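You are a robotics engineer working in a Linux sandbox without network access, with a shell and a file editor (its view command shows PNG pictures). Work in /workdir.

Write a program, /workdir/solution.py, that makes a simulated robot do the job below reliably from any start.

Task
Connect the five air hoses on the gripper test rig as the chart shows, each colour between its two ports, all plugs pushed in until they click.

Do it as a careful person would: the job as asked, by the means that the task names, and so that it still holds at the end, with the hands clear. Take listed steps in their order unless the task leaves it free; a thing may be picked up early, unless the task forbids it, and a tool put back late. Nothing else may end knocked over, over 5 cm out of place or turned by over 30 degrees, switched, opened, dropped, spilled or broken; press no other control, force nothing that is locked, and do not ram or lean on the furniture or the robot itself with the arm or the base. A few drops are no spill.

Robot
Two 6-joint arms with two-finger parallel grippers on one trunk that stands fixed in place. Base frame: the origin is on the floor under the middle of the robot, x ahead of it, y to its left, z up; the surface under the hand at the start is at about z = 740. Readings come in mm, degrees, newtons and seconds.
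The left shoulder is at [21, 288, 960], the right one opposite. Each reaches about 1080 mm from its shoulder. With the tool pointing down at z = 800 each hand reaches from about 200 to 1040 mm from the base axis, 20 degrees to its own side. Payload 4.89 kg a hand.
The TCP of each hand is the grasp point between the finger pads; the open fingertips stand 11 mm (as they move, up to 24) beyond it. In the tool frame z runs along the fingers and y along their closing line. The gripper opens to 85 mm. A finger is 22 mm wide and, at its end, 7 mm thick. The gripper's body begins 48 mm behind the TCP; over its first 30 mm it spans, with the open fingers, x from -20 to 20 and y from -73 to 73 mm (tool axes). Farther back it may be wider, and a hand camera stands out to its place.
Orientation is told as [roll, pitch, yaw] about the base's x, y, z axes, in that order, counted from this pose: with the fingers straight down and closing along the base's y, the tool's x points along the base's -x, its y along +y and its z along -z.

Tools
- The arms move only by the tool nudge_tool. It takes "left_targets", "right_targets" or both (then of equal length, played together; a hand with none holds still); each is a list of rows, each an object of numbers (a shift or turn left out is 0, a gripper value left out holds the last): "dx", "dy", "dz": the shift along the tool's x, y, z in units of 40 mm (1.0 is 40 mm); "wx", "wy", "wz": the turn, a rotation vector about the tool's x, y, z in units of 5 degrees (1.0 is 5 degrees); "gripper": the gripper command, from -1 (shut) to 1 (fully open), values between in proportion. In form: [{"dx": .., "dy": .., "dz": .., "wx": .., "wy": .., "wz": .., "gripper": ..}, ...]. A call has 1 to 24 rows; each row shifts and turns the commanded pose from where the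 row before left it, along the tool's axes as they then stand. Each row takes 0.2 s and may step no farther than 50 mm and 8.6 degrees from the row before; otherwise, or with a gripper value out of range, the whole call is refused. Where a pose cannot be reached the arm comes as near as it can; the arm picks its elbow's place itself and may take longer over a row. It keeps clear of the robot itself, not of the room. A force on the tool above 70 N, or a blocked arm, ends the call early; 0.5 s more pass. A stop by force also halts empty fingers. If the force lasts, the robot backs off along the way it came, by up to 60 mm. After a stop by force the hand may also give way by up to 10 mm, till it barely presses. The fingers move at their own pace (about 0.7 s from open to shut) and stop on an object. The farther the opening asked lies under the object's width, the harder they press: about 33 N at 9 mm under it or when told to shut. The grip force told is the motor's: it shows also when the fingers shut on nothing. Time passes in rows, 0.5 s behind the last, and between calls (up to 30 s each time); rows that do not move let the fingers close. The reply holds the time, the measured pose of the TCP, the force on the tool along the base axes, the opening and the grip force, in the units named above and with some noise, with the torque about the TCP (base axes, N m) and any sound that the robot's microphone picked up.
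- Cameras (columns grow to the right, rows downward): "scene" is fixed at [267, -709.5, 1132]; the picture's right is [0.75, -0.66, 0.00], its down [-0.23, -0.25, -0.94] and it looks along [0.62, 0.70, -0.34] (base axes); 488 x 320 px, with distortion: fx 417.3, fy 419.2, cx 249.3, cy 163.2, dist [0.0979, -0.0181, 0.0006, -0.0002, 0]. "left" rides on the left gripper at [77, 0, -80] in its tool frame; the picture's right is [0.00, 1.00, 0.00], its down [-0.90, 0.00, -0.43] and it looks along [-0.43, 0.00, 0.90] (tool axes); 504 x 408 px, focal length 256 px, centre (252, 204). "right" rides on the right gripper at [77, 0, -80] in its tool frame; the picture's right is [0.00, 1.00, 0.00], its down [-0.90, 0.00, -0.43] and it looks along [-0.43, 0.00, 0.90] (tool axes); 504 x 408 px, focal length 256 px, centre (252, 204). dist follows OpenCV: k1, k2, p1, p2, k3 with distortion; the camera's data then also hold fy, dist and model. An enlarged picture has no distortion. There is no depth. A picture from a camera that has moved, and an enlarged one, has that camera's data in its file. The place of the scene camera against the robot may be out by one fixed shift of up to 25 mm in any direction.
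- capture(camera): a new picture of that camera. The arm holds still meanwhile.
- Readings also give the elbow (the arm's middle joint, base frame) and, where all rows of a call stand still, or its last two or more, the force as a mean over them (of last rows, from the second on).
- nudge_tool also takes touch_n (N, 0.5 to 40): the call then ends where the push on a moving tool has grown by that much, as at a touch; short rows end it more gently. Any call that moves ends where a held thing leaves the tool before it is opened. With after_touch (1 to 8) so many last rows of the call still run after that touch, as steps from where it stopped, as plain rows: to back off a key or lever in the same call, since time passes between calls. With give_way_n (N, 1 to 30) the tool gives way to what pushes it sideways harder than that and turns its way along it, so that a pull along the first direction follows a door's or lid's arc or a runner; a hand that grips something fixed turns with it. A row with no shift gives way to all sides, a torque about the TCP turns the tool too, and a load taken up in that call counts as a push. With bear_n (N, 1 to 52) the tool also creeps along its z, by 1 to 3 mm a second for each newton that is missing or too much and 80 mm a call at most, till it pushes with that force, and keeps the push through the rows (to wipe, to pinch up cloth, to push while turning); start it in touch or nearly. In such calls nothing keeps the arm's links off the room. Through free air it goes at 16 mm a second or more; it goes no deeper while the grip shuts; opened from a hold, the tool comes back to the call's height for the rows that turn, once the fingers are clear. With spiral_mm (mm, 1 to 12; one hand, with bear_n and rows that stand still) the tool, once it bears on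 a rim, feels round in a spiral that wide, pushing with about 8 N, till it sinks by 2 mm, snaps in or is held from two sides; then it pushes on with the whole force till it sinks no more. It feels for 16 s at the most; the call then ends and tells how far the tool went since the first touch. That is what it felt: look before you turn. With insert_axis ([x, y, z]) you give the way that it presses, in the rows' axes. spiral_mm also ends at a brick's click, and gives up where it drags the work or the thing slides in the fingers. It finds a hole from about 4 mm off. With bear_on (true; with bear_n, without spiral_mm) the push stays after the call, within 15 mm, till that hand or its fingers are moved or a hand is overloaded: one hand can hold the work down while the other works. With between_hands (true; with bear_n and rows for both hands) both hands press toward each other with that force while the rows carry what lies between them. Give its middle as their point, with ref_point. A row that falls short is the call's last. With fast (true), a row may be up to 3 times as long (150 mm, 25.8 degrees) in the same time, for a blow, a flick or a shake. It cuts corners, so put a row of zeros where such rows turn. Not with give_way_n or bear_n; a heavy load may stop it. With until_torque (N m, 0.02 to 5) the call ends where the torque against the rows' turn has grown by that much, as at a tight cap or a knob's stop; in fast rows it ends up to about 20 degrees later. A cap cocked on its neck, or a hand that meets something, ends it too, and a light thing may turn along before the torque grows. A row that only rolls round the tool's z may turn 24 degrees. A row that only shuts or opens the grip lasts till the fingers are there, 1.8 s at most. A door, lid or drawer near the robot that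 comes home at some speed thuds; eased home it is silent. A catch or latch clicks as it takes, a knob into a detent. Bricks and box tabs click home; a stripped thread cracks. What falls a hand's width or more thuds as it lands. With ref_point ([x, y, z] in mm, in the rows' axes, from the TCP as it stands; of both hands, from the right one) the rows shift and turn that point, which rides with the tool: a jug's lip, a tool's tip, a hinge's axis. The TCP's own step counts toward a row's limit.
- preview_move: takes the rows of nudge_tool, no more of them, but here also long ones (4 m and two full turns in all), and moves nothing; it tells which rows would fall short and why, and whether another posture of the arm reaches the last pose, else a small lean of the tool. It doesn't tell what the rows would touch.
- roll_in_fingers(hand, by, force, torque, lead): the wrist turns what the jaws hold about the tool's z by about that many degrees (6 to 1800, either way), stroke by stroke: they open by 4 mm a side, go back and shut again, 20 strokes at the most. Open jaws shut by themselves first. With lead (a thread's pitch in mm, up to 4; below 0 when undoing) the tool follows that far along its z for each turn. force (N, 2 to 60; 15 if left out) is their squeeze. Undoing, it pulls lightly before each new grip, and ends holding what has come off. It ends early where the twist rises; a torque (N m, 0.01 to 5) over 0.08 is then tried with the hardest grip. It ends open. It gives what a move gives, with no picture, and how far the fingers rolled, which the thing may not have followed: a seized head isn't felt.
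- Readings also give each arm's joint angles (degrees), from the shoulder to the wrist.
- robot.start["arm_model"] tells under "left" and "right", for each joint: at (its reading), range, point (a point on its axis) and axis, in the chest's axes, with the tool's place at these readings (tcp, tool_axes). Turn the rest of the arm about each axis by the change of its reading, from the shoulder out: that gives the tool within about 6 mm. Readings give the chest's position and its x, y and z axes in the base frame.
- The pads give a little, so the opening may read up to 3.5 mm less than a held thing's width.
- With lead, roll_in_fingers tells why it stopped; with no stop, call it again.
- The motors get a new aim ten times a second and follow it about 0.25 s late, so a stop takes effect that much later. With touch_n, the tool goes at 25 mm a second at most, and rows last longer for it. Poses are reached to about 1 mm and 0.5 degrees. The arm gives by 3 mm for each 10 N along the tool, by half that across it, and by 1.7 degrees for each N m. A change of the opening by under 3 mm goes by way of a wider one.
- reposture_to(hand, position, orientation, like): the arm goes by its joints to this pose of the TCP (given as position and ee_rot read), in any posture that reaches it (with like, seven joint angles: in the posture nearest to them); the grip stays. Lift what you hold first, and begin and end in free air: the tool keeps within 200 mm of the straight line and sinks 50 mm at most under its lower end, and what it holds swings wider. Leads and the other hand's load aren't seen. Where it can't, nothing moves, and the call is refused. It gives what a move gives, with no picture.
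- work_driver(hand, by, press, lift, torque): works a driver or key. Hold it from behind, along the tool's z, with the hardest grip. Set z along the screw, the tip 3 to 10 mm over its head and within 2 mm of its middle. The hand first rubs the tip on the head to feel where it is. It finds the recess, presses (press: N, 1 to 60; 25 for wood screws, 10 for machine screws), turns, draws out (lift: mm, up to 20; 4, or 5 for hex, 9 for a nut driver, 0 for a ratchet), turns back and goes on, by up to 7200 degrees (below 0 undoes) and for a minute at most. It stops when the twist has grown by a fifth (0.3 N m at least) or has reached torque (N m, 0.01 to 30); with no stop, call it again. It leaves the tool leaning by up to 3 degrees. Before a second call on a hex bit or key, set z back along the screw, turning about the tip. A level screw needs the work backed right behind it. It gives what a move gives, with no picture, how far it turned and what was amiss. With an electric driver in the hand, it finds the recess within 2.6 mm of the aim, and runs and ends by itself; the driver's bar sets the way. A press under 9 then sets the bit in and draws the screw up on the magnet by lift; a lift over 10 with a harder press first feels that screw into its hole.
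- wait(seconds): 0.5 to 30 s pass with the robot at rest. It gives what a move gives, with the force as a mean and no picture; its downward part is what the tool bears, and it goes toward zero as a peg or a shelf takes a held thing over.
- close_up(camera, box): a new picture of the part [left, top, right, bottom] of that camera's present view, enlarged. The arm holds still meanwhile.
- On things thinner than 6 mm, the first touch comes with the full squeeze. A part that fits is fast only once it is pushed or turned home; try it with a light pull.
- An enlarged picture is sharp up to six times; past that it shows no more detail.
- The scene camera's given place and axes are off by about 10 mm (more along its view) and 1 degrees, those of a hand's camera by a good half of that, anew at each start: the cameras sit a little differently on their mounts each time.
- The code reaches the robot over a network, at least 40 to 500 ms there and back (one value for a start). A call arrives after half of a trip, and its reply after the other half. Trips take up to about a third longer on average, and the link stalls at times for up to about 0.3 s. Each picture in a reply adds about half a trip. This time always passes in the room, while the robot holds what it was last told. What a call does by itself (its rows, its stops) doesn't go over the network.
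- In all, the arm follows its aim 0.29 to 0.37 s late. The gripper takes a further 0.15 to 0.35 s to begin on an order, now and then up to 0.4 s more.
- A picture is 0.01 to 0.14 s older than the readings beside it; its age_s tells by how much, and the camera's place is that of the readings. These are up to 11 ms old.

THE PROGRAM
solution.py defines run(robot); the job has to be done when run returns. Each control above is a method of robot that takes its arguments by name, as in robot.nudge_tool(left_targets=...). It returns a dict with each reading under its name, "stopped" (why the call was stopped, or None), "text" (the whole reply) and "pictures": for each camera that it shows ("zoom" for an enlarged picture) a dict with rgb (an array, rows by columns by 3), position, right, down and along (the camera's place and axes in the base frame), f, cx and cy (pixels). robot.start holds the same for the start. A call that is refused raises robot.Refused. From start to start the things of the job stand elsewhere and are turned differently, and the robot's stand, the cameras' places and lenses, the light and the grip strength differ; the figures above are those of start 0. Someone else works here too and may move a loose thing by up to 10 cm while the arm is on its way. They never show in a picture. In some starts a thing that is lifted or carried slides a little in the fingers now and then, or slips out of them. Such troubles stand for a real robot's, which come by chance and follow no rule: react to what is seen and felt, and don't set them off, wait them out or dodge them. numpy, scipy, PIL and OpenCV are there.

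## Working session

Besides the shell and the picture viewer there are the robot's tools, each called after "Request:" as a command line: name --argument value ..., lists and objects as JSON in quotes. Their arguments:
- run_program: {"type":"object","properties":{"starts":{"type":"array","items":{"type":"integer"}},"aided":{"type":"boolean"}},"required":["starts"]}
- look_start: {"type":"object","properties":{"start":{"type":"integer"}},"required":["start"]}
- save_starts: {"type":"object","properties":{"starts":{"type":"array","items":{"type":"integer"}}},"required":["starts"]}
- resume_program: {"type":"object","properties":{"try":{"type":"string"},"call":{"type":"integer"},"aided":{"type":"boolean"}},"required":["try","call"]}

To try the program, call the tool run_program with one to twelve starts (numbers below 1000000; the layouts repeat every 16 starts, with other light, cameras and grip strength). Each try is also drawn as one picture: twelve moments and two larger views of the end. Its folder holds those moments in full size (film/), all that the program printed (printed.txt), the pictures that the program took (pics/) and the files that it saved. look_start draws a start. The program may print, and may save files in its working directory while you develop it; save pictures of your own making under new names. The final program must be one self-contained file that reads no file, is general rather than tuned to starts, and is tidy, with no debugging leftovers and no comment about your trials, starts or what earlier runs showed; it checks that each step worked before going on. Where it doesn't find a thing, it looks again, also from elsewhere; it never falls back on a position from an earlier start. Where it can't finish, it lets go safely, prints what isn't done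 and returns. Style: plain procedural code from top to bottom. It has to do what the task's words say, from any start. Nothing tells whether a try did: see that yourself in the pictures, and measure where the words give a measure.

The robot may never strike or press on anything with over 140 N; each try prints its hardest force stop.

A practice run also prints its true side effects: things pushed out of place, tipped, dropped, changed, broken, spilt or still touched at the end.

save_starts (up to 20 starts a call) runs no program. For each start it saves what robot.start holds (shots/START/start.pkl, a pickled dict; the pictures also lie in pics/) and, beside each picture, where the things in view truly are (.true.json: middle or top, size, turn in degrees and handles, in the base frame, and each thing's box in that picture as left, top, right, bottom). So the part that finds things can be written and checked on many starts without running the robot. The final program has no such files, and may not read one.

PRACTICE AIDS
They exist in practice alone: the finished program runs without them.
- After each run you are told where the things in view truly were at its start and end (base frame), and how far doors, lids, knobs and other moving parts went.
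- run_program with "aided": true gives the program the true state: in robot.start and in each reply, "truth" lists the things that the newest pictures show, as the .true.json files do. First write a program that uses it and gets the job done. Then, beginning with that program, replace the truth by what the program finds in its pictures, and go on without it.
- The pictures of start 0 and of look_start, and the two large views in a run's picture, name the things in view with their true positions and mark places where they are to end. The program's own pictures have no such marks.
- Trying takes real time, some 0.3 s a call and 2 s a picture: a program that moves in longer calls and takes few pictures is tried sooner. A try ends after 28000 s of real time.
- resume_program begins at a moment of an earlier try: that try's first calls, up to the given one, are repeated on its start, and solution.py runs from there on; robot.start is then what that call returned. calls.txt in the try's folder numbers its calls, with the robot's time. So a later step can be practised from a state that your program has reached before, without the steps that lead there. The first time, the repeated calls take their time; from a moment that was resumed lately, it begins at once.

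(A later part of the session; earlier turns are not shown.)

```bash
cd /workdir && ls && cat mk.sh && wc -l src/*.py && cat src/a_head.py src/b_move.py
```

```text
ba.py
ba2.py
base.py
cs.py
lib.py
m.py
mk.sh
mont.py
pics
runs
shots
solution.py
src
st.py
start0
t1.py
t2.py
t3.py
t4.py
t5.py
t6.py
t7.py
t8.py
tr.py
v
vw.py
cat src/[a-g]_*.py > lib.py; cat lib.py $1 src/z_debug.py > solution.py; python -c "import lib"
   57 src/a_head.py
  164 src/b_move.py
  226 src/c_see.py
  204 src/d_plug.py
  206 src/e_plan.py
  217 src/f_act.py
   48 src/g_run.py
   78 src/x_exp.py
   23 src/x_lay.py
   12 src/x_mv.py
   12 src/x_res.py
   49 src/z_debug.py
 1296 total
"""Connect the five air hoses of the gripper test rig as its chart shows.

Lengths are in mm, angles in degrees, forces in newtons. A tool pose is
[x, y, z, roll, pitch, yaw]. A plug pose has the same form: the middle of its
hexagon, with its own x along the stem. The rig's frame has its origin in valve
port 3, x into the ports, y to the left and z up.
"""
import itertools

import cv2
import numpy as np
from scipy.optimize import least_squares, minimize
from scipy.spatial.transform import Rotation

# The chart, and where the ports lie along the rig's face.
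CHART = {
    "yellow": ("VALVE 5", "LIFT DOWN"),
    "green": ("VALVE 4", "LIFT UP"),
    "red": ("VALVE 2", "GRIPPER SHUT"),
    "black": ("VALVE 3", "SUPPLY OUT"),
    "blue": ("VALVE 1", "GRIPPER OPEN"),
}
PORTS = {
    "GRIPPER OPEN": 154.0, "GRIPPER SHUT": 116.0,
    "VALVE 1": 68.0, "VALVE 2": 34.0, "VALVE 3": 0.0, "VALVE 4": -34.0, "VALVE 5": -68.0,
    "SUPPLY OUT": -120.0, "LIFT UP": -171.0, "LIFT DOWN": -209.0,
}
PORT_Y = np.array(list(PORTS.values()))
PORT_HEIGHT = 44.5
RING_RADIUS = 9.0
RIG_BOXES = (((-1, 80), (-236, 181), (-45, 33)), ((20, 80), (-240, 181), (33, 85)))
BENCH_Z = 740.0

# In front of the rig: where free plugs are laid, and where a held plug is looked at.
LANE_X, CHECK_X, CARRY_Z = -178.0, -135.0, 22.0

# A plug along its own x, and the hose between two plugs.
HEX_RADIUS, HEX_HALF, LYING_HEIGHT = 8.7, 14.0, 7.6
STEM_RADIUS, STEM_END, CONE_END = 2.75, 30.0, -21.0
HOSE_RADIUS, HOSE_LENGTH, HOSE_STEP = 2.0, 272.0, 6.0

# Colours as log(red / green), log(blue / green), counted from the mat's own.
TINTS = {"yellow": (0.46, -1.09), "green": (-0.72, -0.50), "blue": (-0.28, 0.76), "red": (1.25, 0.01)}
GREY = np.array([0.13, 0.10])

# The robot.
SIDE = {"left": 1, "right": -1}
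TOOL_DOWN = np.diag([-1.0, 1.0, -1.0])
WRIST_BACK, WRIST_ASIDE, WRIST_LINK, ARM_LENGTH, WRIST_TURN = 242.0, 134.0, 100.0, 817.0, 167.0
LEAN, HOLD = -10.0, np.array([-2.5, 0.0, 19.9])
WIDE, READY, SHUT = 85.0, 28.0, 5.5
PICTURE_SIZE, FOCAL_LENGTH = np.array([504, 408]), 256.0
SURVEY_BOX, HOVER_BOX, HOLD_BOX = (63, 10, 441, 316), (105, 76, 399, 314), (168, 180, 336, 316)

state = {}


# ---------------------------------------------------------------- geometry

def wrap(angle):
    return (angle + 180.0) % 360.0 - 180.0


def ramp(value, zero, one):
    return np.clip((value - zero) / (one - zero), 0.0, 1.0)


def turn(roll, pitch, yaw):
    return Rotation.from_euler("xyz", [roll, pitch, yaw], degrees=True).as_matrix()


def heading(yaw):
    return np.array([np.cos(np.radians(yaw)), np.sin(np.radians(yaw)), 0.0])


def tool_axes(pose):
    return turn(*pose[3:]) @ TOOL_DOWN


def from_tool(pose, points):
    return pose[:3] + np.asarray(points, float) @ tool_axes(pose).T


def shifted(pose, shift):
    return np.r_[pose[:3] + shift, pose[3:]]


def corners(xs, ys, zs):
    return np.array([[x, y, z] for x in xs for y in ys for z in zs], float)


def from_rig(hand, points):
    rig = state["rig"][hand]
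    return rig[:3] + np.asarray(points, float) @ turn(0, 0, rig[3]).T


def to_rig(hand, points):
    rig = state["rig"][hand]
    return (np.asarray(points, float) - rig[:3]) @ turn(0, 0, rig[3])


def rig_pose(hand, point, roll=0.0, pitch=0.0, yaw=0.0):
    return np.r_[from_rig(hand, point), roll, pitch, yaw + state["rig"][hand][3]]


def bench_z(hand):
    return state["rig"][hand][2] - PORT_HEIGHT


def finger_length(opening):
    """How far the fingertips stand beyond the TCP."""
    return 24.0 - 13.0 * ((opening - 12.0) / 73.0) ** 2


def arm_layout(hand, pose):
    """The bearing of the arm's plane and the reach that is to spare at a pose."""
    along = tool_axes(pose)[:, 2]
    wrist = pose[:3] - WRIST_BACK * along - state["shoulder"][hand]
    aside = np.arcsin(min(1.0, WRIST_ASIDE / np.hypot(wrist[0], wrist[1])))
    bearing = np.degrees(np.arctan2(wrist[1], wrist[0]) + SIDE[hand] * aside)
    link = np.cross(along, heading(bearing + 90))
    joint = wrist - WRIST_LINK * link / np.linalg.norm(link)
    return bearing, ARM_LENGTH - np.hypot(joint @ heading(bearing), joint[2])


def spare_reach(hand, pose):
    return arm_layout(hand, pose)[1]


def unwound(hand, pose, limit=WRIST_TURN):
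    """The pose with its yaw told, and kept, within the wrist's travel."""
    bearing = arm_layout(hand, pose)[0]
    return np.r_[pose[:5], bearing + np.clip(wrap(pose[5] - bearing), -limit, limit)]


def within_reach(hand, pose):
    """The pose, drawn level toward the shoulder until the arm reaches it."""
    inward = (state["shoulder"][hand] - pose[:3]) * [1, 1, 0]
    for _ in range(80):
        if spare_reach(hand, pose) > 15:
            break
        pose = shifted(pose, 5 * inward / np.linalg.norm(inward))
    return pose


# ---------------------------------------------------------------- moving

def tool_pose(hand):
    return np.r_[state["readings"][hand + "_position"], state["readings"][hand + "_ee_rot"]]


def opening(hand):
    return state["readings"][hand + "_opening"]


def force(hand):
    return np.array(state["readings"][hand + "_wrist_force"])


def play(robot, hand, rows, **options):
    """Run rows of any number; gives the last reply."""
    for first in range(0, len(rows), 24):
        reply = robot.nudge_tool(**{hand + "_targets": rows[first:first + 24]}, **options)
        state["readings"] = reply
        state["clicked"] |= "snap" in str(reply.get("heard"))
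        if reply["stopped"]:
            break
    return reply


def row_between(start, end):
    axes = tool_axes(start)
    shift = axes.T @ (end[:3] - start[:3]) / 40.0
    twist = Rotation.from_matrix(axes.T @ tool_axes(end)).as_rotvec(degrees=True) / 5.0
    return dict(zip(("dx", "dy", "dz", "wx", "wy", "wz"), np.round(np.r_[shift, twist], 6).tolist()))


def move(robot, hand, goal, grip=None, step=45.0, eased=False, **options):
    """Go straight to a pose, by at most `step` a row; tells whether nothing stopped the arm."""
    start = unwound(hand, tool_pose(hand), 180.0)
    way = unwound(hand, goal) - start
    length = max(np.linalg.norm(way[:3]) / step, np.abs(way[3:]).sum() / 8.0, 1.0)
    shares = np.linspace(0, 1, 1 + int(np.ceil(length * (1.5 if eased else 1.0))))
    if eased:
        shares = shares ** 2 * (3 - 2 * shares)
    rows = [row_between(start + a * way, start + b * way) for a, b in zip(shares, shares[1:])]
    if grip is not None:
        rows[0]["gripper"] = grip / 42.5 - 1
    return not play(robot, hand, rows, **options)["stopped"]


def slide(robot, hand, shift, step=45.0, **options):
    """Shift the tool without turning it; gives the reply."""
    count = max(1, int(np.ceil(np.linalg.norm(shift) / step)))
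    pose = tool_pose(hand)
    return play(robot, hand, [row_between(pose, shifted(pose, np.divide(shift, count)))] * count, **options)


def settle(robot, hand, position, tolerance):
    """Take out what a long move has left of the way to a position."""
    for _ in range(4):
        miss = position - tool_pose(hand)[:3]
        if np.abs(miss).max() < tolerance:
            break
        slide(robot, hand, miss - np.clip(0.4 * miss, -0.5, 0.5))


def set_grip(robot, hand, width):
    play(robot, hand, [{"gripper": width / 42.5 - 1}, {"dx": 0.0}, {"dx": 0.0}])


def park(robot, hand):
    goal = np.r_[state["shoulder"][hand] + [440, 80 * SIDE[hand] - 60, 110], 0, 0, 0]
    if np.linalg.norm(goal[:3] - tool_pose(hand)[:3]) > 20:
        move(robot, hand, goal)


def other(hand):
    return "left" if hand == "right" else "right"
```

```bash
cd /workdir && cat src/c_see.py src/d_plug.py
```

```text
# ---------------------------------------------------------------- pictures

def place_camera(view, mount):
    """Set a view's camera pose from the told one and the error of the camera's mount."""
    view["place"] = view["told place"] + view["told axes"] @ mount[:3]
    view["axes"] = view["told axes"] @ Rotation.from_rotvec(mount[3:], degrees=True).as_matrix()


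def project(view, points):
    local = (points - view["place"]) @ view["axes"]
    return local[..., :2] / np.maximum(local[..., 2:], 5.0) * view["f"] + view["centre"]


def cast(view, pixels, point, normal=(0.0, 0.0, 1.0)):
    """Where the rays through pixels meet a plane."""
    flat = (np.asarray(pixels, float) - view["centre"]) / view["f"]
    rays = flat @ view["axes"][:, :2].T + view["axes"][:, 2]
    return view["place"] + rays * ((point - view["place"]) @ normal / (rays @ normal))[..., None]


def sample(view, layer, points):
    """A layer's values at points of the room; NaN where they are out of sight."""
    u, v = np.moveaxis(np.round(project(view, points)).astype(int), -1, 0)
    rows, columns = layer.shape
    inside = (u >= 0) & (u < columns) & (v >= 0) & (v < rows)
    u, v = u.clip(0, columns - 1), v.clip(0, rows - 1)
    return np.where(inside & (view["clear"][v, u] > 0), layer[v, u], np.nan)


def grown(mask, pixels):
    return cv2.dilate(np.uint8(mask), cv2.getStructuringElement(cv2.MORPH_ELLIPSE, (2 * pixels + 1,) * 2)) > 0


def fill_hull(canvas, pixels, value):
    hull = cv2.convexHull(np.round(pixels * 16).astype(np.int32))
    cv2.fillConvexPoly(canvas, hull, value, cv2.LINE_8, 4)


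def mask_fingers(view, pose, width):
    """Mark the part of the picture that the hand's own fingers leave clear."""
    view["clear"] = np.ones(view["rgb"].shape[:2], np.float32)
    half, tip = width / 2, finger_length(width)
    pad = corners((-11.5, 11.5), (half - 0.5, half + 8), (tip - 38, tip + 0.5))
    back = np.r_[corners((-9, 9), (half + 7, half + 16), (tip - 4,)),
                 corners((-20, 20), (half, half + 30), (tip - 36, -50))]
    for part in (pad, back, pad * [1, -1, 1], back * [1, -1, 1]):
        fill_hull(view["clear"], project(view, from_tool(pose, part)), 0)


def sort_colours(view, hand):
    """Add layers that tell how much each pixel is of a hose's colour, of metal or of the mat."""
    logs = np.log(cv2.GaussianBlur(view["rgb"].astype(np.float32), (0, 0), 0.8) + 10)
    tint = logs[..., [0, 2]] - logs[..., 1:2]
    if hand not in state["mat"]:
        ahead = corners(range(620, 900, 10), range(-350, 200, 10), (BENCH_Z,))
        state["mat"][hand] = np.array([np.nanmedian(sample(view, tint[..., i], ahead)) for i in (0, 1)])
    distance = np.linalg.norm(tint - state["mat"][hand], axis=2) + 1 - view["clear"]
    on_mat = distance <= max(0.05, np.percentile(distance, 5))
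    tint = tint - np.median(tint[on_mat], axis=0)
    light = logs[..., 1] - np.median(logs[..., 1][on_mat])
    for colour, full in TINTS.items():
        share = tint @ np.float32(full) / np.dot(full, full)
        off_hue = wrap(np.degrees(np.arctan2(tint[..., 1], tint[..., 0]) - np.arctan2(full[1], full[0])))
        view[colour] = np.float32(ramp(share, 0.25, 0.55) * ramp(np.abs(off_hue), 25, 16))
    smooth = cv2.GaussianBlur(tint, (0, 0), 1.0)
    greyness = smooth @ GREY / (GREY @ GREY)
    plain = ramp(np.linalg.norm(smooth - GREY, axis=2), 0.35, 0.2)
    view["black"] = np.float32(ramp(-light, 0.1, 0.35) * plain * ramp(greyness + 1.5 * ramp(-light, 0.55, 1.1), 0.5, 0.9))
    view["metal"] = np.float32(ramp(greyness, 0.25, 0.6) * plain * ramp(-light, 0.9, 0.5))
    view["mat"] = np.float32(np.linalg.norm(smooth, axis=2) < 0.075) * (light > -0.8)
    groove = cv2.morphologyEx(light, cv2.MORPH_BLACKHAT, np.ones((11, 11)))
    tinted = cv2.dilate(np.max([view[colour] for colour in TINTS], axis=0), np.ones((3, 3)))
    view["dark line"] = np.float32(np.maximum(view["black"], ramp(groove, 0.15, 0.45) * plain) * (1 - tinted))
    view["ring"] = tint[..., 1] - tint[..., 0]


def make_view(picture, hand, pose, width):
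    view = {
        "hand": hand,
        "rgb": np.asarray(picture["rgb"]),
        "f": picture["f"],
        "centre": np.array([picture["cx"], picture["cy"]]) - 0.5,
        "told place": np.array(picture["position"], float),
        "told axes": np.column_stack([picture["right"], picture["down"], picture["along"]]),
    }
    place_camera(view, state["mount"][hand])
    mask_fingers(view, pose, width)
    sort_colours(view, hand)
    return view


def look(robot, hand, box=None):
    """Take a picture with a hand's camera, or an enlarged part of one."""
    if box is None:
        picture = robot.capture(camera=hand)["pictures"][hand]
    else:
        picture = robot.close_up(camera=hand, box=list(box))["pictures"]["zoom"]
    return make_view(picture, hand, tool_pose(hand), opening(hand))


def box_around(view, points):
    """The part of a hand camera's whole picture that holds points of the room."""
    pixels = (project(view, points) - view["centre"]) * FOCAL_LENGTH / view["f"] + PICTURE_SIZE / 2
    unit = PICTURE_SIZE // 24
    half = unit * int(np.clip(np.max(np.ptp(pixels, axis=0) / (2 * unit)) + 1.5, 2, 12))
    middle = np.int32(np.clip((pixels.min(axis=0) + pixels.max(axis=0)) / 2, half, PICTURE_SIZE - half))
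    return np.r_[middle - half, middle + half].tolist()


# ---------------------------------------------------------------- finding the rig

def find_rings(view):
    """Outlines, of 16 pixels each, of the blue ellipses that have a hole."""
    blue = cv2.resize(view["ring"], None, fx=4, fy=4, interpolation=cv2.INTER_CUBIC)
    outlines = cv2.findContours(np.uint8(blue > 0.5), cv2.RETR_EXTERNAL, cv2.CHAIN_APPROX_NONE)[0]
    rings = []
    for outline in outlines:
        if not 50 < len(outline) < 900:
            continue
        middle, size, angle = cv2.fitEllipse(outline)
        points = outline[:, 0].astype(float)
        radii = np.linalg.norm((points - middle) @ turn(0, 0, angle)[:2, :2] * 2 / size, axis=1)
        if not (radii.std() < 0.045 and abs(radii.mean() - 1) < 0.05):
            continue
        middle = points.mean(axis=0)
        band = np.int32(middle + 0.7 * (points - middle))
        if blue[int(middle[1]), int(middle[0])] < np.median(blue[band[:, 1], band[:, 0]]) + 0.25:
            rings.append((points[np.arange(16) * len(points) // 16] + 0.5) / 4 - 0.5)
    return rings


def match_port_row(view, rings):
    """A first rig pose [x, y, z, yaw] from rings that lie as the ports do, or None."""
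    if len(rings) < 7:
        return None
    level = BENCH_Z + PORT_HEIGHT
    spots = cast(view, [ring.mean(axis=0) for ring in rings], np.array([0, 0, level]))[:, :2]
    best, best_score = None, 0.0
    for a, b in zip(*np.triu_indices(len(PORT_Y), 4)):
        for first in spots:
            for second in spots:
                left = (first - second) / (PORT_Y[a] - PORT_Y[b])
                if left[1] < 0.6 or abs(np.linalg.norm(left) - 1) > 0.12:
                    continue
                row = first + np.outer(PORT_Y - PORT_Y[a], left)
                misses = np.linalg.norm(row[:, None] - spots, axis=2).min(axis=1)
                score = ramp(misses, 7, 0).sum()
                if (misses < 5).sum() >= 7 and score > best_score:
                    yaw = np.degrees(np.arctan2(-left[0], left[1]))
                    best, best_score = np.r_[first - PORT_Y[a] * left, level, yaw], score
    return best


def fit_rig(hand, views):
    """Fit the rig's pose and the camera's mount to the rings in views; gives rings used and their miss."""
    rig = state["rig"][hand]
    matches = []
    for view in views:
        place_camera(view, state["mount"][hand])
        for ring in view["rings"]:
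            spot = to_rig(hand, cast(view, ring.mean(axis=0), rig[:3], heading(rig[3])))
            port_y = PORT_Y[np.argmin(np.abs(PORT_Y - spot[1]))]
            if np.hypot(spot[1] - port_y, spot[2]) < 15:
                matches.append((view, ring, port_y))

    def misses(x):
        for view in views:
            place_camera(view, x[4:10])
        normal, left = heading(x[3]), heading(x[3] + 90)
        radii = [np.linalg.norm(cast(view, ring, x[:3], normal) - x[:3] - port_y * left, axis=1) - x[10]
                 for view, ring, port_y in matches]
        expected = np.r_[x[4:7] / 4.0, x[7:10] / 0.6, (x[2] - BENCH_Z - PORT_HEIGHT) / 15.0]
        return np.concatenate(radii + [0.5 * expected])

    fit = least_squares(misses, np.r_[rig, state["mount"][hand], RING_RADIUS], loss="soft_l1", f_scale=0.5)
    state["rig"][hand], state["mount"][hand] = fit.x[:4], fit.x[4:10]
    return len(matches), np.median(np.abs(fit.fun))


def find_rig(robot, hand):
    """Find the row of ports, then view it from several sides to measure it and the camera's mount."""
    park(robot, other(hand))
    for x, y, z in ((660, -90, 940), (690, -190, 940), (690, 10, 940), (590, -90, 930), (740, -90, 950)):
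        move(robot, hand, within_reach(hand, np.array([x, y, z, 0, -28, 0.0])), grip=WIDE)
        view = look(robot, hand)
        view["rings"] = find_rings(view)
        state["rig"][hand] = match_port_row(view, view["rings"])
        if state["rig"][hand] is not None:
            break
    else:
        return False
    views = [view]
    fit_rig(hand, views)
    middle = from_rig(hand, [0, 90 * SIDE[hand] - 25, 0])
    sides = ((0, -25, 0, 230), (0, -30, 35, 240), (25, -35, 0, 230), (-25, -35, 0, 230), (0, -30, -35, 240),
             (0, -15, 0, 260), (15, -20, 20, 280), (-15, -20, -20, 280))
    for roll, pitch, yaw, distance in sides:
        pose = rig_pose(hand, [0, 0, 0], roll, pitch, yaw)
        sight = np.array([77, 0, -80]) + distance * np.array([-0.40, 0, 0.92])
        pose[:3] = middle - tool_axes(pose) @ sight
        move(robot, hand, within_reach(hand, pose))
        state["readings"] = robot.wait(seconds=0.5)
        views.append(look(robot, hand))
        views[-1]["rings"] = find_rings(views[-1])
        count, miss = fit_rig(hand, views)
        if len(views) > 5 and count >= 30 and miss < 0.5:
            break
    move(robot, hand, survey_pose(hand))
    return count >= 20 and miss < 0.8


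def survey_pose(hand, shift=0):
    return within_reach(hand, rig_pose(hand, [-125, 190 * SIDE[hand] - 30 + shift, 275]))


def begin(robot):
    start = robot.start
    chest = np.array(start["chest position"], float)
    state.update(
        readings=start,
        shoulder={hand: chest + start["arm_model"][hand]["point"][0] for hand in SIDE},
        mount={hand: np.zeros(6) for hand in SIDE},
        rig={}, mat={}, seated={}, failed=[], clicked=False, held_width=0.0,
    )


# ---------------------------------------------------------------- finding plugs

def lathe(profile, count):
    angles = np.arange(count) * 2 * np.pi / count
    return np.array([[x, r * np.cos(a), r * np.sin(a)] for x, r in profile for a in angles])


BODY, METAL, HOSE = 1, 2, 3
PLUG_PARTS = (
    (METAL, 21.0, lathe([(HEX_HALF, STEM_RADIUS), (STEM_END - 1, STEM_RADIUS), (STEM_END, 2.0)], 10)),
    (BODY, 0.0, lathe([(0.3 - HEX_HALF, HEX_RADIUS), (HEX_HALF - 0.3, HEX_RADIUS)], 6)),
    (METAL, -18.0, lathe([(-HEX_HALF, 5.0), (-HEX_HALF - 2.5, 5.0), (CONE_END, 3.0)], 10)),
    (HOSE, -27.0, lathe([(CONE_END, HOSE_RADIUS), (CONE_END - 10, HOSE_RADIUS)], 8)),
)


def from_plug(plug, points):
    return plug[:3] + np.asarray(points, float) @ turn(*plug[3:]).T


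def draw_plug(view, plug, margin=2):
    """Which part of a plug each pixel would show, and the window of the picture that holds them."""
    axes = turn(*plug[3:])
    camera_x = (view["place"] - plug[:3]) @ axes[:, 0]
    parts = sorted(PLUG_PARTS, key=lambda part: -abs(part[1] - camera_x))
    outlines = [project(view, plug[:3] + points @ axes.T) for _, _, points in parts]
    pixels, size = np.vstack(outlines), np.array(view["clear"].shape[::-1])
    low = np.clip(pixels.min(axis=0) - margin, 0, size - 1).astype(int)
    high = np.clip(pixels.max(axis=0) + margin + 1, low + 1, size).astype(int)
    canvas = np.zeros((high - low)[::-1], np.uint8)
    for part, outline in zip(parts, outlines):
        fill_hull(canvas, outline - low, part[0])
    return canvas, np.s_[low[1]:high[1], low[0]:high[0]]


def plug_score(view, colour, plug):
    """How well a plug at this pose explains a picture, as a count of pixels."""
    if (colour, "gain") not in view:
        crossing = np.max([view[name] for name in CHART if name != colour], axis=0)
        coloured = (2 * view[colour] - 1 + 0.8 * crossing) * view["clear"]
        bare = (2 * view["metal"] - 1 + 0.8 * crossing) * view["clear"]
        view[colour, "gain"] = {BODY: coloured, METAL: 0.7 * bare, HOSE: 0.7 * coloured}
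    canvas, window = draw_plug(view, plug)
    return sum(gain[window][canvas == part].sum() for part, gain in view[colour, "gain"].items())


def plug_likeness(view, colour, plug):
    """Near 1 where the hexagon is filled with the colour and its surroundings are not."""
    width = max(2, int(5 * view["f"] / np.linalg.norm(plug[:3] - view["place"])))
    canvas, window = draw_plug(view, plug, width)
    clear, seen = view["clear"][window] > 0, view[colour][window]
    body = (canvas == BODY) & clear
    around = (cv2.dilate(canvas, np.ones((2 * width + 1,) * 2, np.uint8)) > 0) & (canvas == 0) & clear
    if body.sum() < 6 * width ** 2 or not around.any():
        return 0.0
    return seen[body].mean() - seen[around].mean()


def descend(cost, x, size, effort):
    simplex = np.vstack([x, x + size * np.eye(len(x))])
    options = {"initial_simplex": simplex, "maxfev": effort, "xatol": 0.04, "fatol": 3e-4}
    fit = minimize(cost, x, method="Nelder-Mead", options=options)
    return fit.x, fit.fun


def fit_plug(views, colour, start, freedoms, stiffness=0.0, effort=250):
    """Fit a plug to views, moving it along `freedoms` (rows of typical pose changes); gives pose and score."""
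    freedoms = np.array(freedoms, float)
    areas = [500 * (view["f"] / np.linalg.norm(start[:3] - view["place"])) ** 2 for view in views]

    def cost(x):
        scores = [plug_score(view, colour, start + x @ freedoms) / area for view, area in zip(views, areas)]
        return np.sum(stiffness * x ** 2) - np.mean(scores)

    x = descend(cost, np.zeros(len(freedoms)), 1.0, effort)[0]
    x, least = descend(cost, x, -0.4, effort)
    return start + x @ freedoms, -least


def fixed_boxes():
    """The rig and the plugs that are in it, as boxes in the rig's frame."""
    return RIG_BOXES + tuple(((-32, 0), (PORTS[port] - 10, PORTS[port] + 10), (-10, 10)) for port in state["seated"])


def off_rig(view):
    """The pixels that show neither the rig nor the fingers."""
    mask = view["clear"].copy()
    for box in fixed_boxes():
        fill_hull(mask, project(view, from_rig(view["hand"], corners(*(np.array(box) + [-2, 2])))), 0)
    return mask


def lying_plugs(view, colour):
    """Poses of the plugs of one colour that a view shows lying on the bench."""
    level = np.array([0, 0, bench_z(view["hand"]) + LYING_HEIGHT])
    mask = np.uint8(view[colour] * off_rig(view) > 0.5)
    thickness = cv2.distanceTransform(cv2.morphologyEx(mask, cv2.MORPH_CLOSE, np.ones((3, 3))), cv2.DIST_L2, 5)
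    v, u = np.nonzero((thickness >= cv2.dilate(thickness, np.ones((7, 7)))) & (thickness > 2))
    spots = cast(view, np.c_[u, v], level)
    radii = thickness[v, u] * ((spots - view["place"]) @ view["axes"][:, 2]) / view["f"]
    plugs, tried = [], []
    for index in np.argsort(-radii):
        spot = spots[index]
        if not 4.5 < radii[index] < 13 or any(np.linalg.norm(spot - done) < 16 for done in tried):
            continue
        tried.append(spot)
        if np.nansum(sample(view, view["mat"], spot + [40 * heading(a) for a in range(0, 360, 10)])) < 12:
            continue
        starts = [np.r_[spot, 0, 0, yaw] for yaw in range(-180, 180, 15)]
        start = max(starts, key=lambda pose: plug_score(view, colour, pose))
        freedoms = np.diag([4, 4, 0, 0, 0, 12])[[0, 1, 5]]
        fits = [fit_plug([view], colour, start + [0, 0, 0, 0, 0, flip], freedoms, effort=70) for flip in (0, 180)]
        plug, score = max(fits, key=lambda fit: fit[1])
        if score > 0.4 and plug_likeness(view, colour, plug) > 0.55:
            if all(np.linalg.norm(plug[:3] - found[:3]) > 12 for found in plugs):
                plugs.append(plug)
                tried.append(plug[:3])
    return plugs


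def outline_score(view, plug, blur):
    """How well the outline of a plug at this pose runs along edges of the picture, from 0 to 1."""
    if ("slopes", blur) not in view:
        logs = np.log(cv2.GaussianBlur(view["rgb"].astype(np.float32), (0, 0), blur) + 10) * 0.3 * blur
        across, down = cv2.Sobel(logs, -1, 1, 0), cv2.Sobel(logs, -1, 0, 1)
        view["slopes", blur] = np.dstack([(across ** 2).mean(2), 2 * (across * down).mean(2), (down ** 2).mean(2)])
    canvas, window = draw_plug(view, plug, 6)
    shapes = [(part, points) for part, _, points in PLUG_PARTS[:3]] + [(BODY, PLUG_PARTS[1][2][:6])]
    axes, total, length = turn(*plug[3:]), 0.0, 1.0
    for part, points in shapes:
        hull = cv2.convexHull(np.float32(project(view, plug[:3] + points @ axes.T)))[:, 0]
        sides = np.repeat(np.roll(hull, -1, axis=0) - hull, 5, axis=0)
        pixels = np.repeat(hull, 5, axis=0) + sides * np.tile(np.arange(0.1, 1, 0.2), len(hull))[:, None]
        lengths = np.linalg.norm(sides, axis=1)
        nu, nv = sides[:, 1] / lengths, -sides[:, 0] / lengths
        u, v = np.int32(np.round(pixels - 2 * np.c_[nu, nv]) - [window[1].start, window[0].start]).T
        shown = canvas[v.clip(0, len(canvas) - 1), u.clip(0, canvas.shape[1] - 1)] == part
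        weights = lengths * shown * (lengths < 0.108 * view["f"])
        slopes = cv2.remap(view["slopes", blur], np.float32(pixels)[None], None, cv2.INTER_LINEAR)[0]
        edge = np.sqrt(np.abs((slopes * np.c_[nu * nu, nu * nv, nv * nv]).sum(axis=1)))
        total, length = total + weights @ (edge / (edge + 0.3)), length + weights.sum()
    return total / length


def held_plug(view, colour, pose):
    """The pose of the plug between the fingers of a tool at `pose`, and how sure that is, from 0 to 1."""
    foreign = np.max([view[name] for name in TINTS if name != colour], axis=0)
    solid = 0.3 * (1 - view["mat"]) * (1 - foreign)
    body = 2 * view[colour] - 1 + foreign if colour == "black" else 0.7 * view[colour] + solid - view["mat"]
    metal = 0.5 * view["metal"] + solid - 0.6 * view["mat"] - 0.8 * view[colour] * (colour != "black")
    gains = {BODY: body, METAL: metal, HOSE: view[colour] - 0.5}
    view[colour, "gain"] = {part: gain * view["clear"] for part, gain in gains.items()}
    usual = np.r_[from_tool(pose, HOLD), 0, pose[4] - LEAN, pose[5]]
    ray, left = (usual[:3] - view["place"]) / np.linalg.norm(usual[:3] - view["place"]), heading(pose[5] + 90)
    freedoms = np.diag([0, 0, 0, 15, 5, 1.5])
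    freedoms[:3, :3] = 2 * ray, 1.5 * np.cross(ray, left), 0.7 * left
    stiffness = np.array([0.02, 0, 0.001, 0, 0.001, 0.01])
    fits = []
    for roll in (-20, 0, 20):
        for free in (slice(1, 3), slice(0, 6)):
            plug = fit_plug([view], colour, usual + [0, 0, 0, roll, 0, 0], freedoms[free], stiffness[free])[0]
            for blur in (3.0, 1.5):
                steps = freedoms * np.array([[1, 0.2, 0.3, 0.3, 0.4, 0.4]]).T * blur / 3
                x, cost = descend(lambda x: -outline_score(view, plug + x @ steps, blur), np.zeros(6), 1.0, 300)
                plug = plug + x @ steps
            fits.append((plug, -cost))
    return max(fits, key=lambda fit: fit[1])


def hose_layer(view, colour):
    return view["dark line" if colour == "black" else colour]


def hose_sightings(views, colour, points):
    """For each view: 1 where it shows a hose at points of the rig's frame, 0 on bare mat, between where hidden."""
    for view in views:
        if (colour, "hose") not in view:
            likely = np.maximum(hose_layer(view, colour) * off_rig(view), 0.3 * (1 - view["mat"]))
            view[colour, "hose"] = cv2.GaussianBlur(np.float32(likely), (0, 0), 0.8)
    return np.nan_to_num([sample(view, view[colour, "hose"], from_rig(view["hand"], points)) for view in views], nan=0.3)


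def trace_hose(views, colour, plug, length=HOSE_LENGTH):
    """Follow a hose from one of its plugs by a beam search; gives points along it, all in the rig's frame."""
    floor = HOSE_RADIUS - PORT_HEIGHT
    bends = np.radians(corners((-25, -12, -5, 0, 5, 12, 25), (-12, 0, 12), (0,))[:, :2])
    paths = from_plug(plug, corners((CONE_END,), (-2, 0, 2), (0,)))[:, None]
    aims, scores = np.radians([[plug[5] + 180, plug[4]]] * 3), np.zeros(3)
    for _ in range(int(length / HOSE_STEP)):
        parents = np.repeat(np.arange(len(paths)), len(bends))
        yaw, climb = (aims[:, None] + bends).reshape(-1, 2).T
        ahead = np.c_[np.cos(yaw) * np.cos(climb), np.sin(yaw) * np.cos(climb), np.sin(climb)]
        points = paths[parents, -1] + HOSE_STEP * ahead
        climb, points[:, 2] = climb * (points[:, 2] > floor), np.maximum(points[:, 2], floor)
        scores = (scores[:, None] - 2 * (bends ** 2).sum(axis=1)).ravel() - 0.003 * (points[:, 2] - floor)
        scores += hose_sightings(views, colour, points).mean(axis=0)
        order = np.argsort(-scores)
        cells = np.int64(np.round(np.c_[points / [1.5, 1.5, 3], yaw / 0.2, climb / 0.2])) @ 1000 ** np.arange(5)
        kept = order[np.sort(np.unique(cells[order], return_index=True)[1])[:600]]
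        paths = np.concatenate([paths[parents[kept]], points[kept, None]], axis=1)
        aims, scores = np.c_[yaw, climb][kept], scores[kept]
    return paths[0]
```

```bash
cd /workdir && cat src/e_plan.py
```

```text
# ---------------------------------------------------------------- planning

def open_ports(colour):
    return [port for port in CHART[colour] if port not in state["seated"]]


def port_plug(port, standing_out=0.0):
    return np.array([-HEX_HALF - standing_out, PORTS[port], 0, 0, 0, 0])


def standing_out(colour, port):
    """How far the survey shows a plug to stand out of a port from its seat; None where there is no plug."""
    gaps = np.arange(-2.0, 17.0)
    likeness = np.array([[plug_likeness(view, colour, rig_pose(view["hand"], port_plug(port, gap)[:3])) for gap in gaps]
                         for view in state["views"]])
    return gaps[np.argmax(likeness.sum(axis=0))] if likeness.max() > 0.45 else None


def free_plugs(colour):
    """The plugs of a colour that the survey shows lying on the bench, nearest to the robot first."""
    sightings = []
    for view in state["views"]:
        for plug in lying_plugs(view, colour):
            pose = np.r_[to_rig(view["hand"], plug[:3]), 0, 0, wrap(plug[5] - state["rig"][view["hand"]][3])]
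            sightings.append((np.linalg.norm(project(view, plug[:3]) - view["centre"]), pose))
    plugs = []
    for _, plug in sorted(sightings, key=lambda sighting: sighting[0]):
        if all(np.linalg.norm(plug[:3] - found[:3]) > 15 for found in plugs):
            plugs.append(plug)
    return sorted(plugs, key=lambda plug: plug[0])


def survey(robot, shifts=(0,)):
    """View the bench from above with both hands, and note the loose plugs and hoses in the rig's frame."""
    state.update(views=[], plugs={}, hoses={})
    for shift in shifts:
        for hand in sorted(SIDE, key=lambda hand: -shift * SIDE[hand]):
            if np.linalg.norm((survey_pose(hand, shift) - tool_pose(hand))[:3]) > 15:
                move(robot, hand, survey_pose(hand, shift))
        state["views"] += [look(robot, hand, SURVEY_BOX) for hand in SIDE]
    for port, colour in list(state["seated"].items()):
        gap = standing_out(colour, port)
        if gap is None or gap > 8:
            del state["seated"][port]
    for colour in filter(open_ports, CHART):
        state["plugs"][colour] = free_plugs(colour)
        ends = [port_plug(port) for port in CHART[colour] if port in state["seated"]] + state["plugs"][colour]
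        if ends:
            state["hoses"][colour] = trace_hose(state["views"], colour, ends[0])


def centre_line(colour):
    """Points 1 mm apart along a loose hose and the hexagons of its plugs."""
    hose = state["hoses"][colour]
    pieces = [np.linspace(a, b, int(HOSE_STEP), endpoint=False) for a, b in zip(hose[1:], hose[2:-1])]
    return np.vstack(pieces + [from_plug(plug, corners(range(-10, 11), (0,), (0,))) for plug in state["plugs"][colour]])


def covered_length(robot, colour):
    """How much of a hose lies under other loose hoses, from enlarged pictures of where they meet."""
    if colour not in state["hoses"]:
        return HOSE_LENGTH
    line, length = centre_line(colour), 0
    for name in state["hoses"].keys() - {colour}:
        near = line[np.linalg.norm(line[:, None, :2] - centre_line(name)[:, :2], axis=2).min(axis=1) < 8]
        if len(near):
            view = min(state["views"], key=lambda view: np.linalg.norm(to_rig(view["hand"], view["place"]) - near[0]))
            near = from_rig(view["hand"], near)
            zoom = look(robot, view["hand"], box_around(view, near))
            own = sample(zoom, hose_layer(zoom, colour), near[:, None] + corners((-0.8, 0.8), (-0.8, 0.8), (0,)))
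            length += np.sum((sample(zoom, hose_layer(zoom, name), near) > 0.5) & (own.max(axis=1) < 0.5))
    return length


def room_around(colour, spots):
    """How far spots are from the mat's edge or things on it, and how far from hoses of other colours."""
    xs, ys = np.arange(-330, 150, 2), np.arange(-560, 460, 2)
    grid = corners(xs, ys, (HOSE_RADIUS - PORT_HEIGHT,)).reshape(len(xs), len(ys), 3)
    bare, hoses = np.zeros((2, len(xs), len(ys)), bool)
    for view in state["views"]:
        points = from_rig(view["hand"], grid)
        bare |= sample(view, view["mat"], points) > 0.5
        hoses |= sample(view, np.max([view[name] for name in CHART if name != colour], axis=0), points) > 0.5
    bare = ~grown(~grown(cv2.medianBlur(np.uint8(bare), 5), 9), 9)
    rows, columns = np.searchsorted(xs[:-1], spots[..., 0]), np.searchsorted(ys[:-1], spots[..., 1])
    return [2 * cv2.distanceTransform(np.uint8(free), cv2.DIST_L2, 5)[rows, columns] for free in (bare, ~(hoses & bare))]


def clear_spot(colour, wanted_y, side, allowed):
    """The best allowed spot in the lane for a plug that points to `side`, and what it leaves to be desired."""
    spots = corners(np.arange(LANE_X - 10, LANE_X + 100, 5), np.arange(-440, 341, 10), (0,))
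    edge, hoses = room_around(colour, spots[:, None] + corners((0,), side * np.arange(-50, 21, 10), (0,)))
    costs = 2 * ramp(edge.min(axis=1), 60, 0) * 60 + ramp(hoses.min(axis=1), 40, 0) * 40
    costs += 0.3 * np.abs(spots[:, 0] - LANE_X) + 0.12 * np.abs(spots[:, 1] - wanted_y)
    return next(((spots[i], costs[i]) for i in np.argsort(costs) if allowed(spots[i])), (None, np.inf))


def holding_pose(hand, point, yaw=0.0):
    """The tool pose that brings a plug, held as usual, to a point of the rig's frame."""
    pose = rig_pose(hand, point, 0, LEAN, yaw)
    return shifted(pose, -tool_axes(pose) @ HOLD)


def reaches_port(hand, port):
    return spare_reach(hand, holding_pose(hand, [-10, PORTS[port], CARRY_Z])) > 10


def laying_poses(hand, landing, side):
    """Poses that let a hanging hose's free plug down on a spot and lay the hose from there along the rig."""
    yaw = -side * np.degrees(np.arccos((CHECK_X - landing[0]) / 300))
    steps = ((70, 345), (75, 252), (300, CARRY_Z + 10))
    return [holding_pose(hand, landing + ahead * heading(yaw) + [0, 0, up], yaw) for ahead, up in steps]


def plan_landing(hand, colour, ports):
    """Choose the first port of a hose, the spot for its free plug and the side on which that lies.

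    The free plug is to lie beyond the second port, so that the hose ends as a plain bow.
    The port is None where the hose has to be laid down and taken anew.
    """
    def reachable(spot):
        return spare_reach(hand, laying_poses(hand, spot, side)[0]) > 5

    plans = []
    for port in ports:
        side = np.sign(sum(PORTS[name] - PORTS[port] for name in CHART[colour]))
        spot, cost = clear_spot(colour, PORTS[port] + 280 * side, side,
                                lambda spot: side * (spot[1] - PORTS[port]) > 150 and reachable(spot))
        plans.append((cost, port, spot, side))
    side = SIDE[hand]
    spot, cost = clear_spot(colour, 210 * side, side, reachable)
    plans.append((cost + 50, None, spot, side))
    return min(plans, key=lambda plan: plan[0])[1:]


def clear_of_rig(hand, pose, width):
    """Whether gripper and camera keep off the rig and its plugs at a pose."""
    half, tip = width / 2, finger_length(width)
    depths = np.linspace(tip, -80, 22)
    sizes = zip(np.interp(depths, (-80, -66, tip - 38), (38, 20, 11)),
                np.interp(depths, (-66, tip - 51, tip), (65, half + 31, half + 8)), depths)
    points = [corners((-x, 0, x), np.linspace(-y, y, 9), (z,)) for x, y, z in sizes]
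    points.append(corners((55, 75, 95), (-25, 0, 25), (-72,)))
    points = to_rig(hand, from_tool(pose, np.vstack(points)))
    boxes = np.array(fixed_boxes(), float)[:, None]
    return not ((points > boxes[..., 0] - 2) & (points < boxes[..., 1] + 2)).all(axis=2).any()


def plan_grasp(hand, plug):
    """The tool pose that takes a lying plug, and how awkward it is; 100 or more is unfit for plugging in."""
    ways = [(0, LEAN, 0)] + [(roll, LEAN / 2, 0) for roll in (0, 5, -5, 10, -10)]
    for roll, lean, flip in ways + [(0, LEAN, 180), (18, 0, 0), (-18, 0, 0)]:
        pitch = np.clip(plug[4] * np.cos(np.radians(flip)), -25, 20) + lean
        pose = unwound(hand, np.r_[from_plug(plug, [-2.5, 0, 0]), roll, pitch, plug[5] + flip])
        pose = unwound(hand, shifted(pose, -18.6 * tool_axes(pose)[:, 2]))
        skew = abs(wrap(pose[5] - plug[5] - flip))
        if skew < 20 and spare_reach(hand, shifted(pose, [0, 0, 60])) > 15 and clear_of_rig(hand, pose, READY):
            return pose, 3 * abs(roll) + flip
    return None, np.inf


def failures_at(point):
    return sum(np.linalg.norm(point - spot) < 12 for spot in state["failed"])


def choose_plug(colour):
    """The hand and the plug with which to go on, or None."""
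    options = []
    for plug in state["plugs"][colour]:
        room = room_around(colour, plug[:3])[1]
        crowding, tries = 30 * ramp(room, 25, 5), failures_at(plug[:3])
        for hand in SIDE:
            pose, cost = plan_grasp(hand, rig_pose(hand, plug[:3], *plug[3:]))
            if pose is not None and tries < 2:
                cost += 40 * ramp(spare_reach(hand, pose), 220, 0) + crowding + 40 * tries
                cost += 60 * (not any(reaches_port(hand, port) for port in open_ports(colour)))
                if len(open_ports(colour)) == 2:
                    cost += 150 * ramp(spare_reach(hand, shifted(pose, [0, 0, 380])), 0, -100)
                options.append((cost, hand, plug))
    return min(options, key=lambda option: option[0])[1:] if options else None


def plan_hose_grasp(colour):
    """Where to take a hose whose plugs cannot be taken: hand, tool pose, length to the plug, flip, far end."""
    hose = state["hoses"][colour]
    edge, others = room_around(colour, hose)
    seen = (hose_sightings(state["views"], colour, hose) > 0.5).sum(axis=0) >= 2
    options = []
    for i in range(3, len(hose) - 3):
        if not seen[i - 1:i + 2].all() or edge[i] < 18:
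            continue
        for way in (1, -1)[:len(open_ports(colour))]:
            along = hose[i + 2 * way] - hose[i - 2 * way]
            tail = HOSE_STEP * (len(hose) - 1 - i if way == 1 else i) - CONE_END
            cost = tail + 150 * ramp(others[i], 26, 6) + 3 * abs(along[2]) + 60 * failures_at(hose[i])
            for hand, flip in itertools.product(SIDE, (0, 180)):
                pose = rig_pose(hand, hose[i], 0, 0, np.degrees(np.arctan2(along[1], along[0])) + flip)
                pose[2] = max(pose[2] - 12, bench_z(hand)) + finger_length(READY)
                pose = unwound(hand, pose)
                spare = spare_reach(hand, shifted(pose, [0, 0, 100]))
                if spare > 15 and clear_of_rig(hand, pose, READY):
                    far_end = hose[0 if way == 1 else -1]
                    options.append((cost + flip / 9 + 40 * ramp(spare, 220, 0), hand, pose, tail, flip, far_end, hose[i]))
    return min(options, key=lambda option: option[0])[1:] if options else None
```

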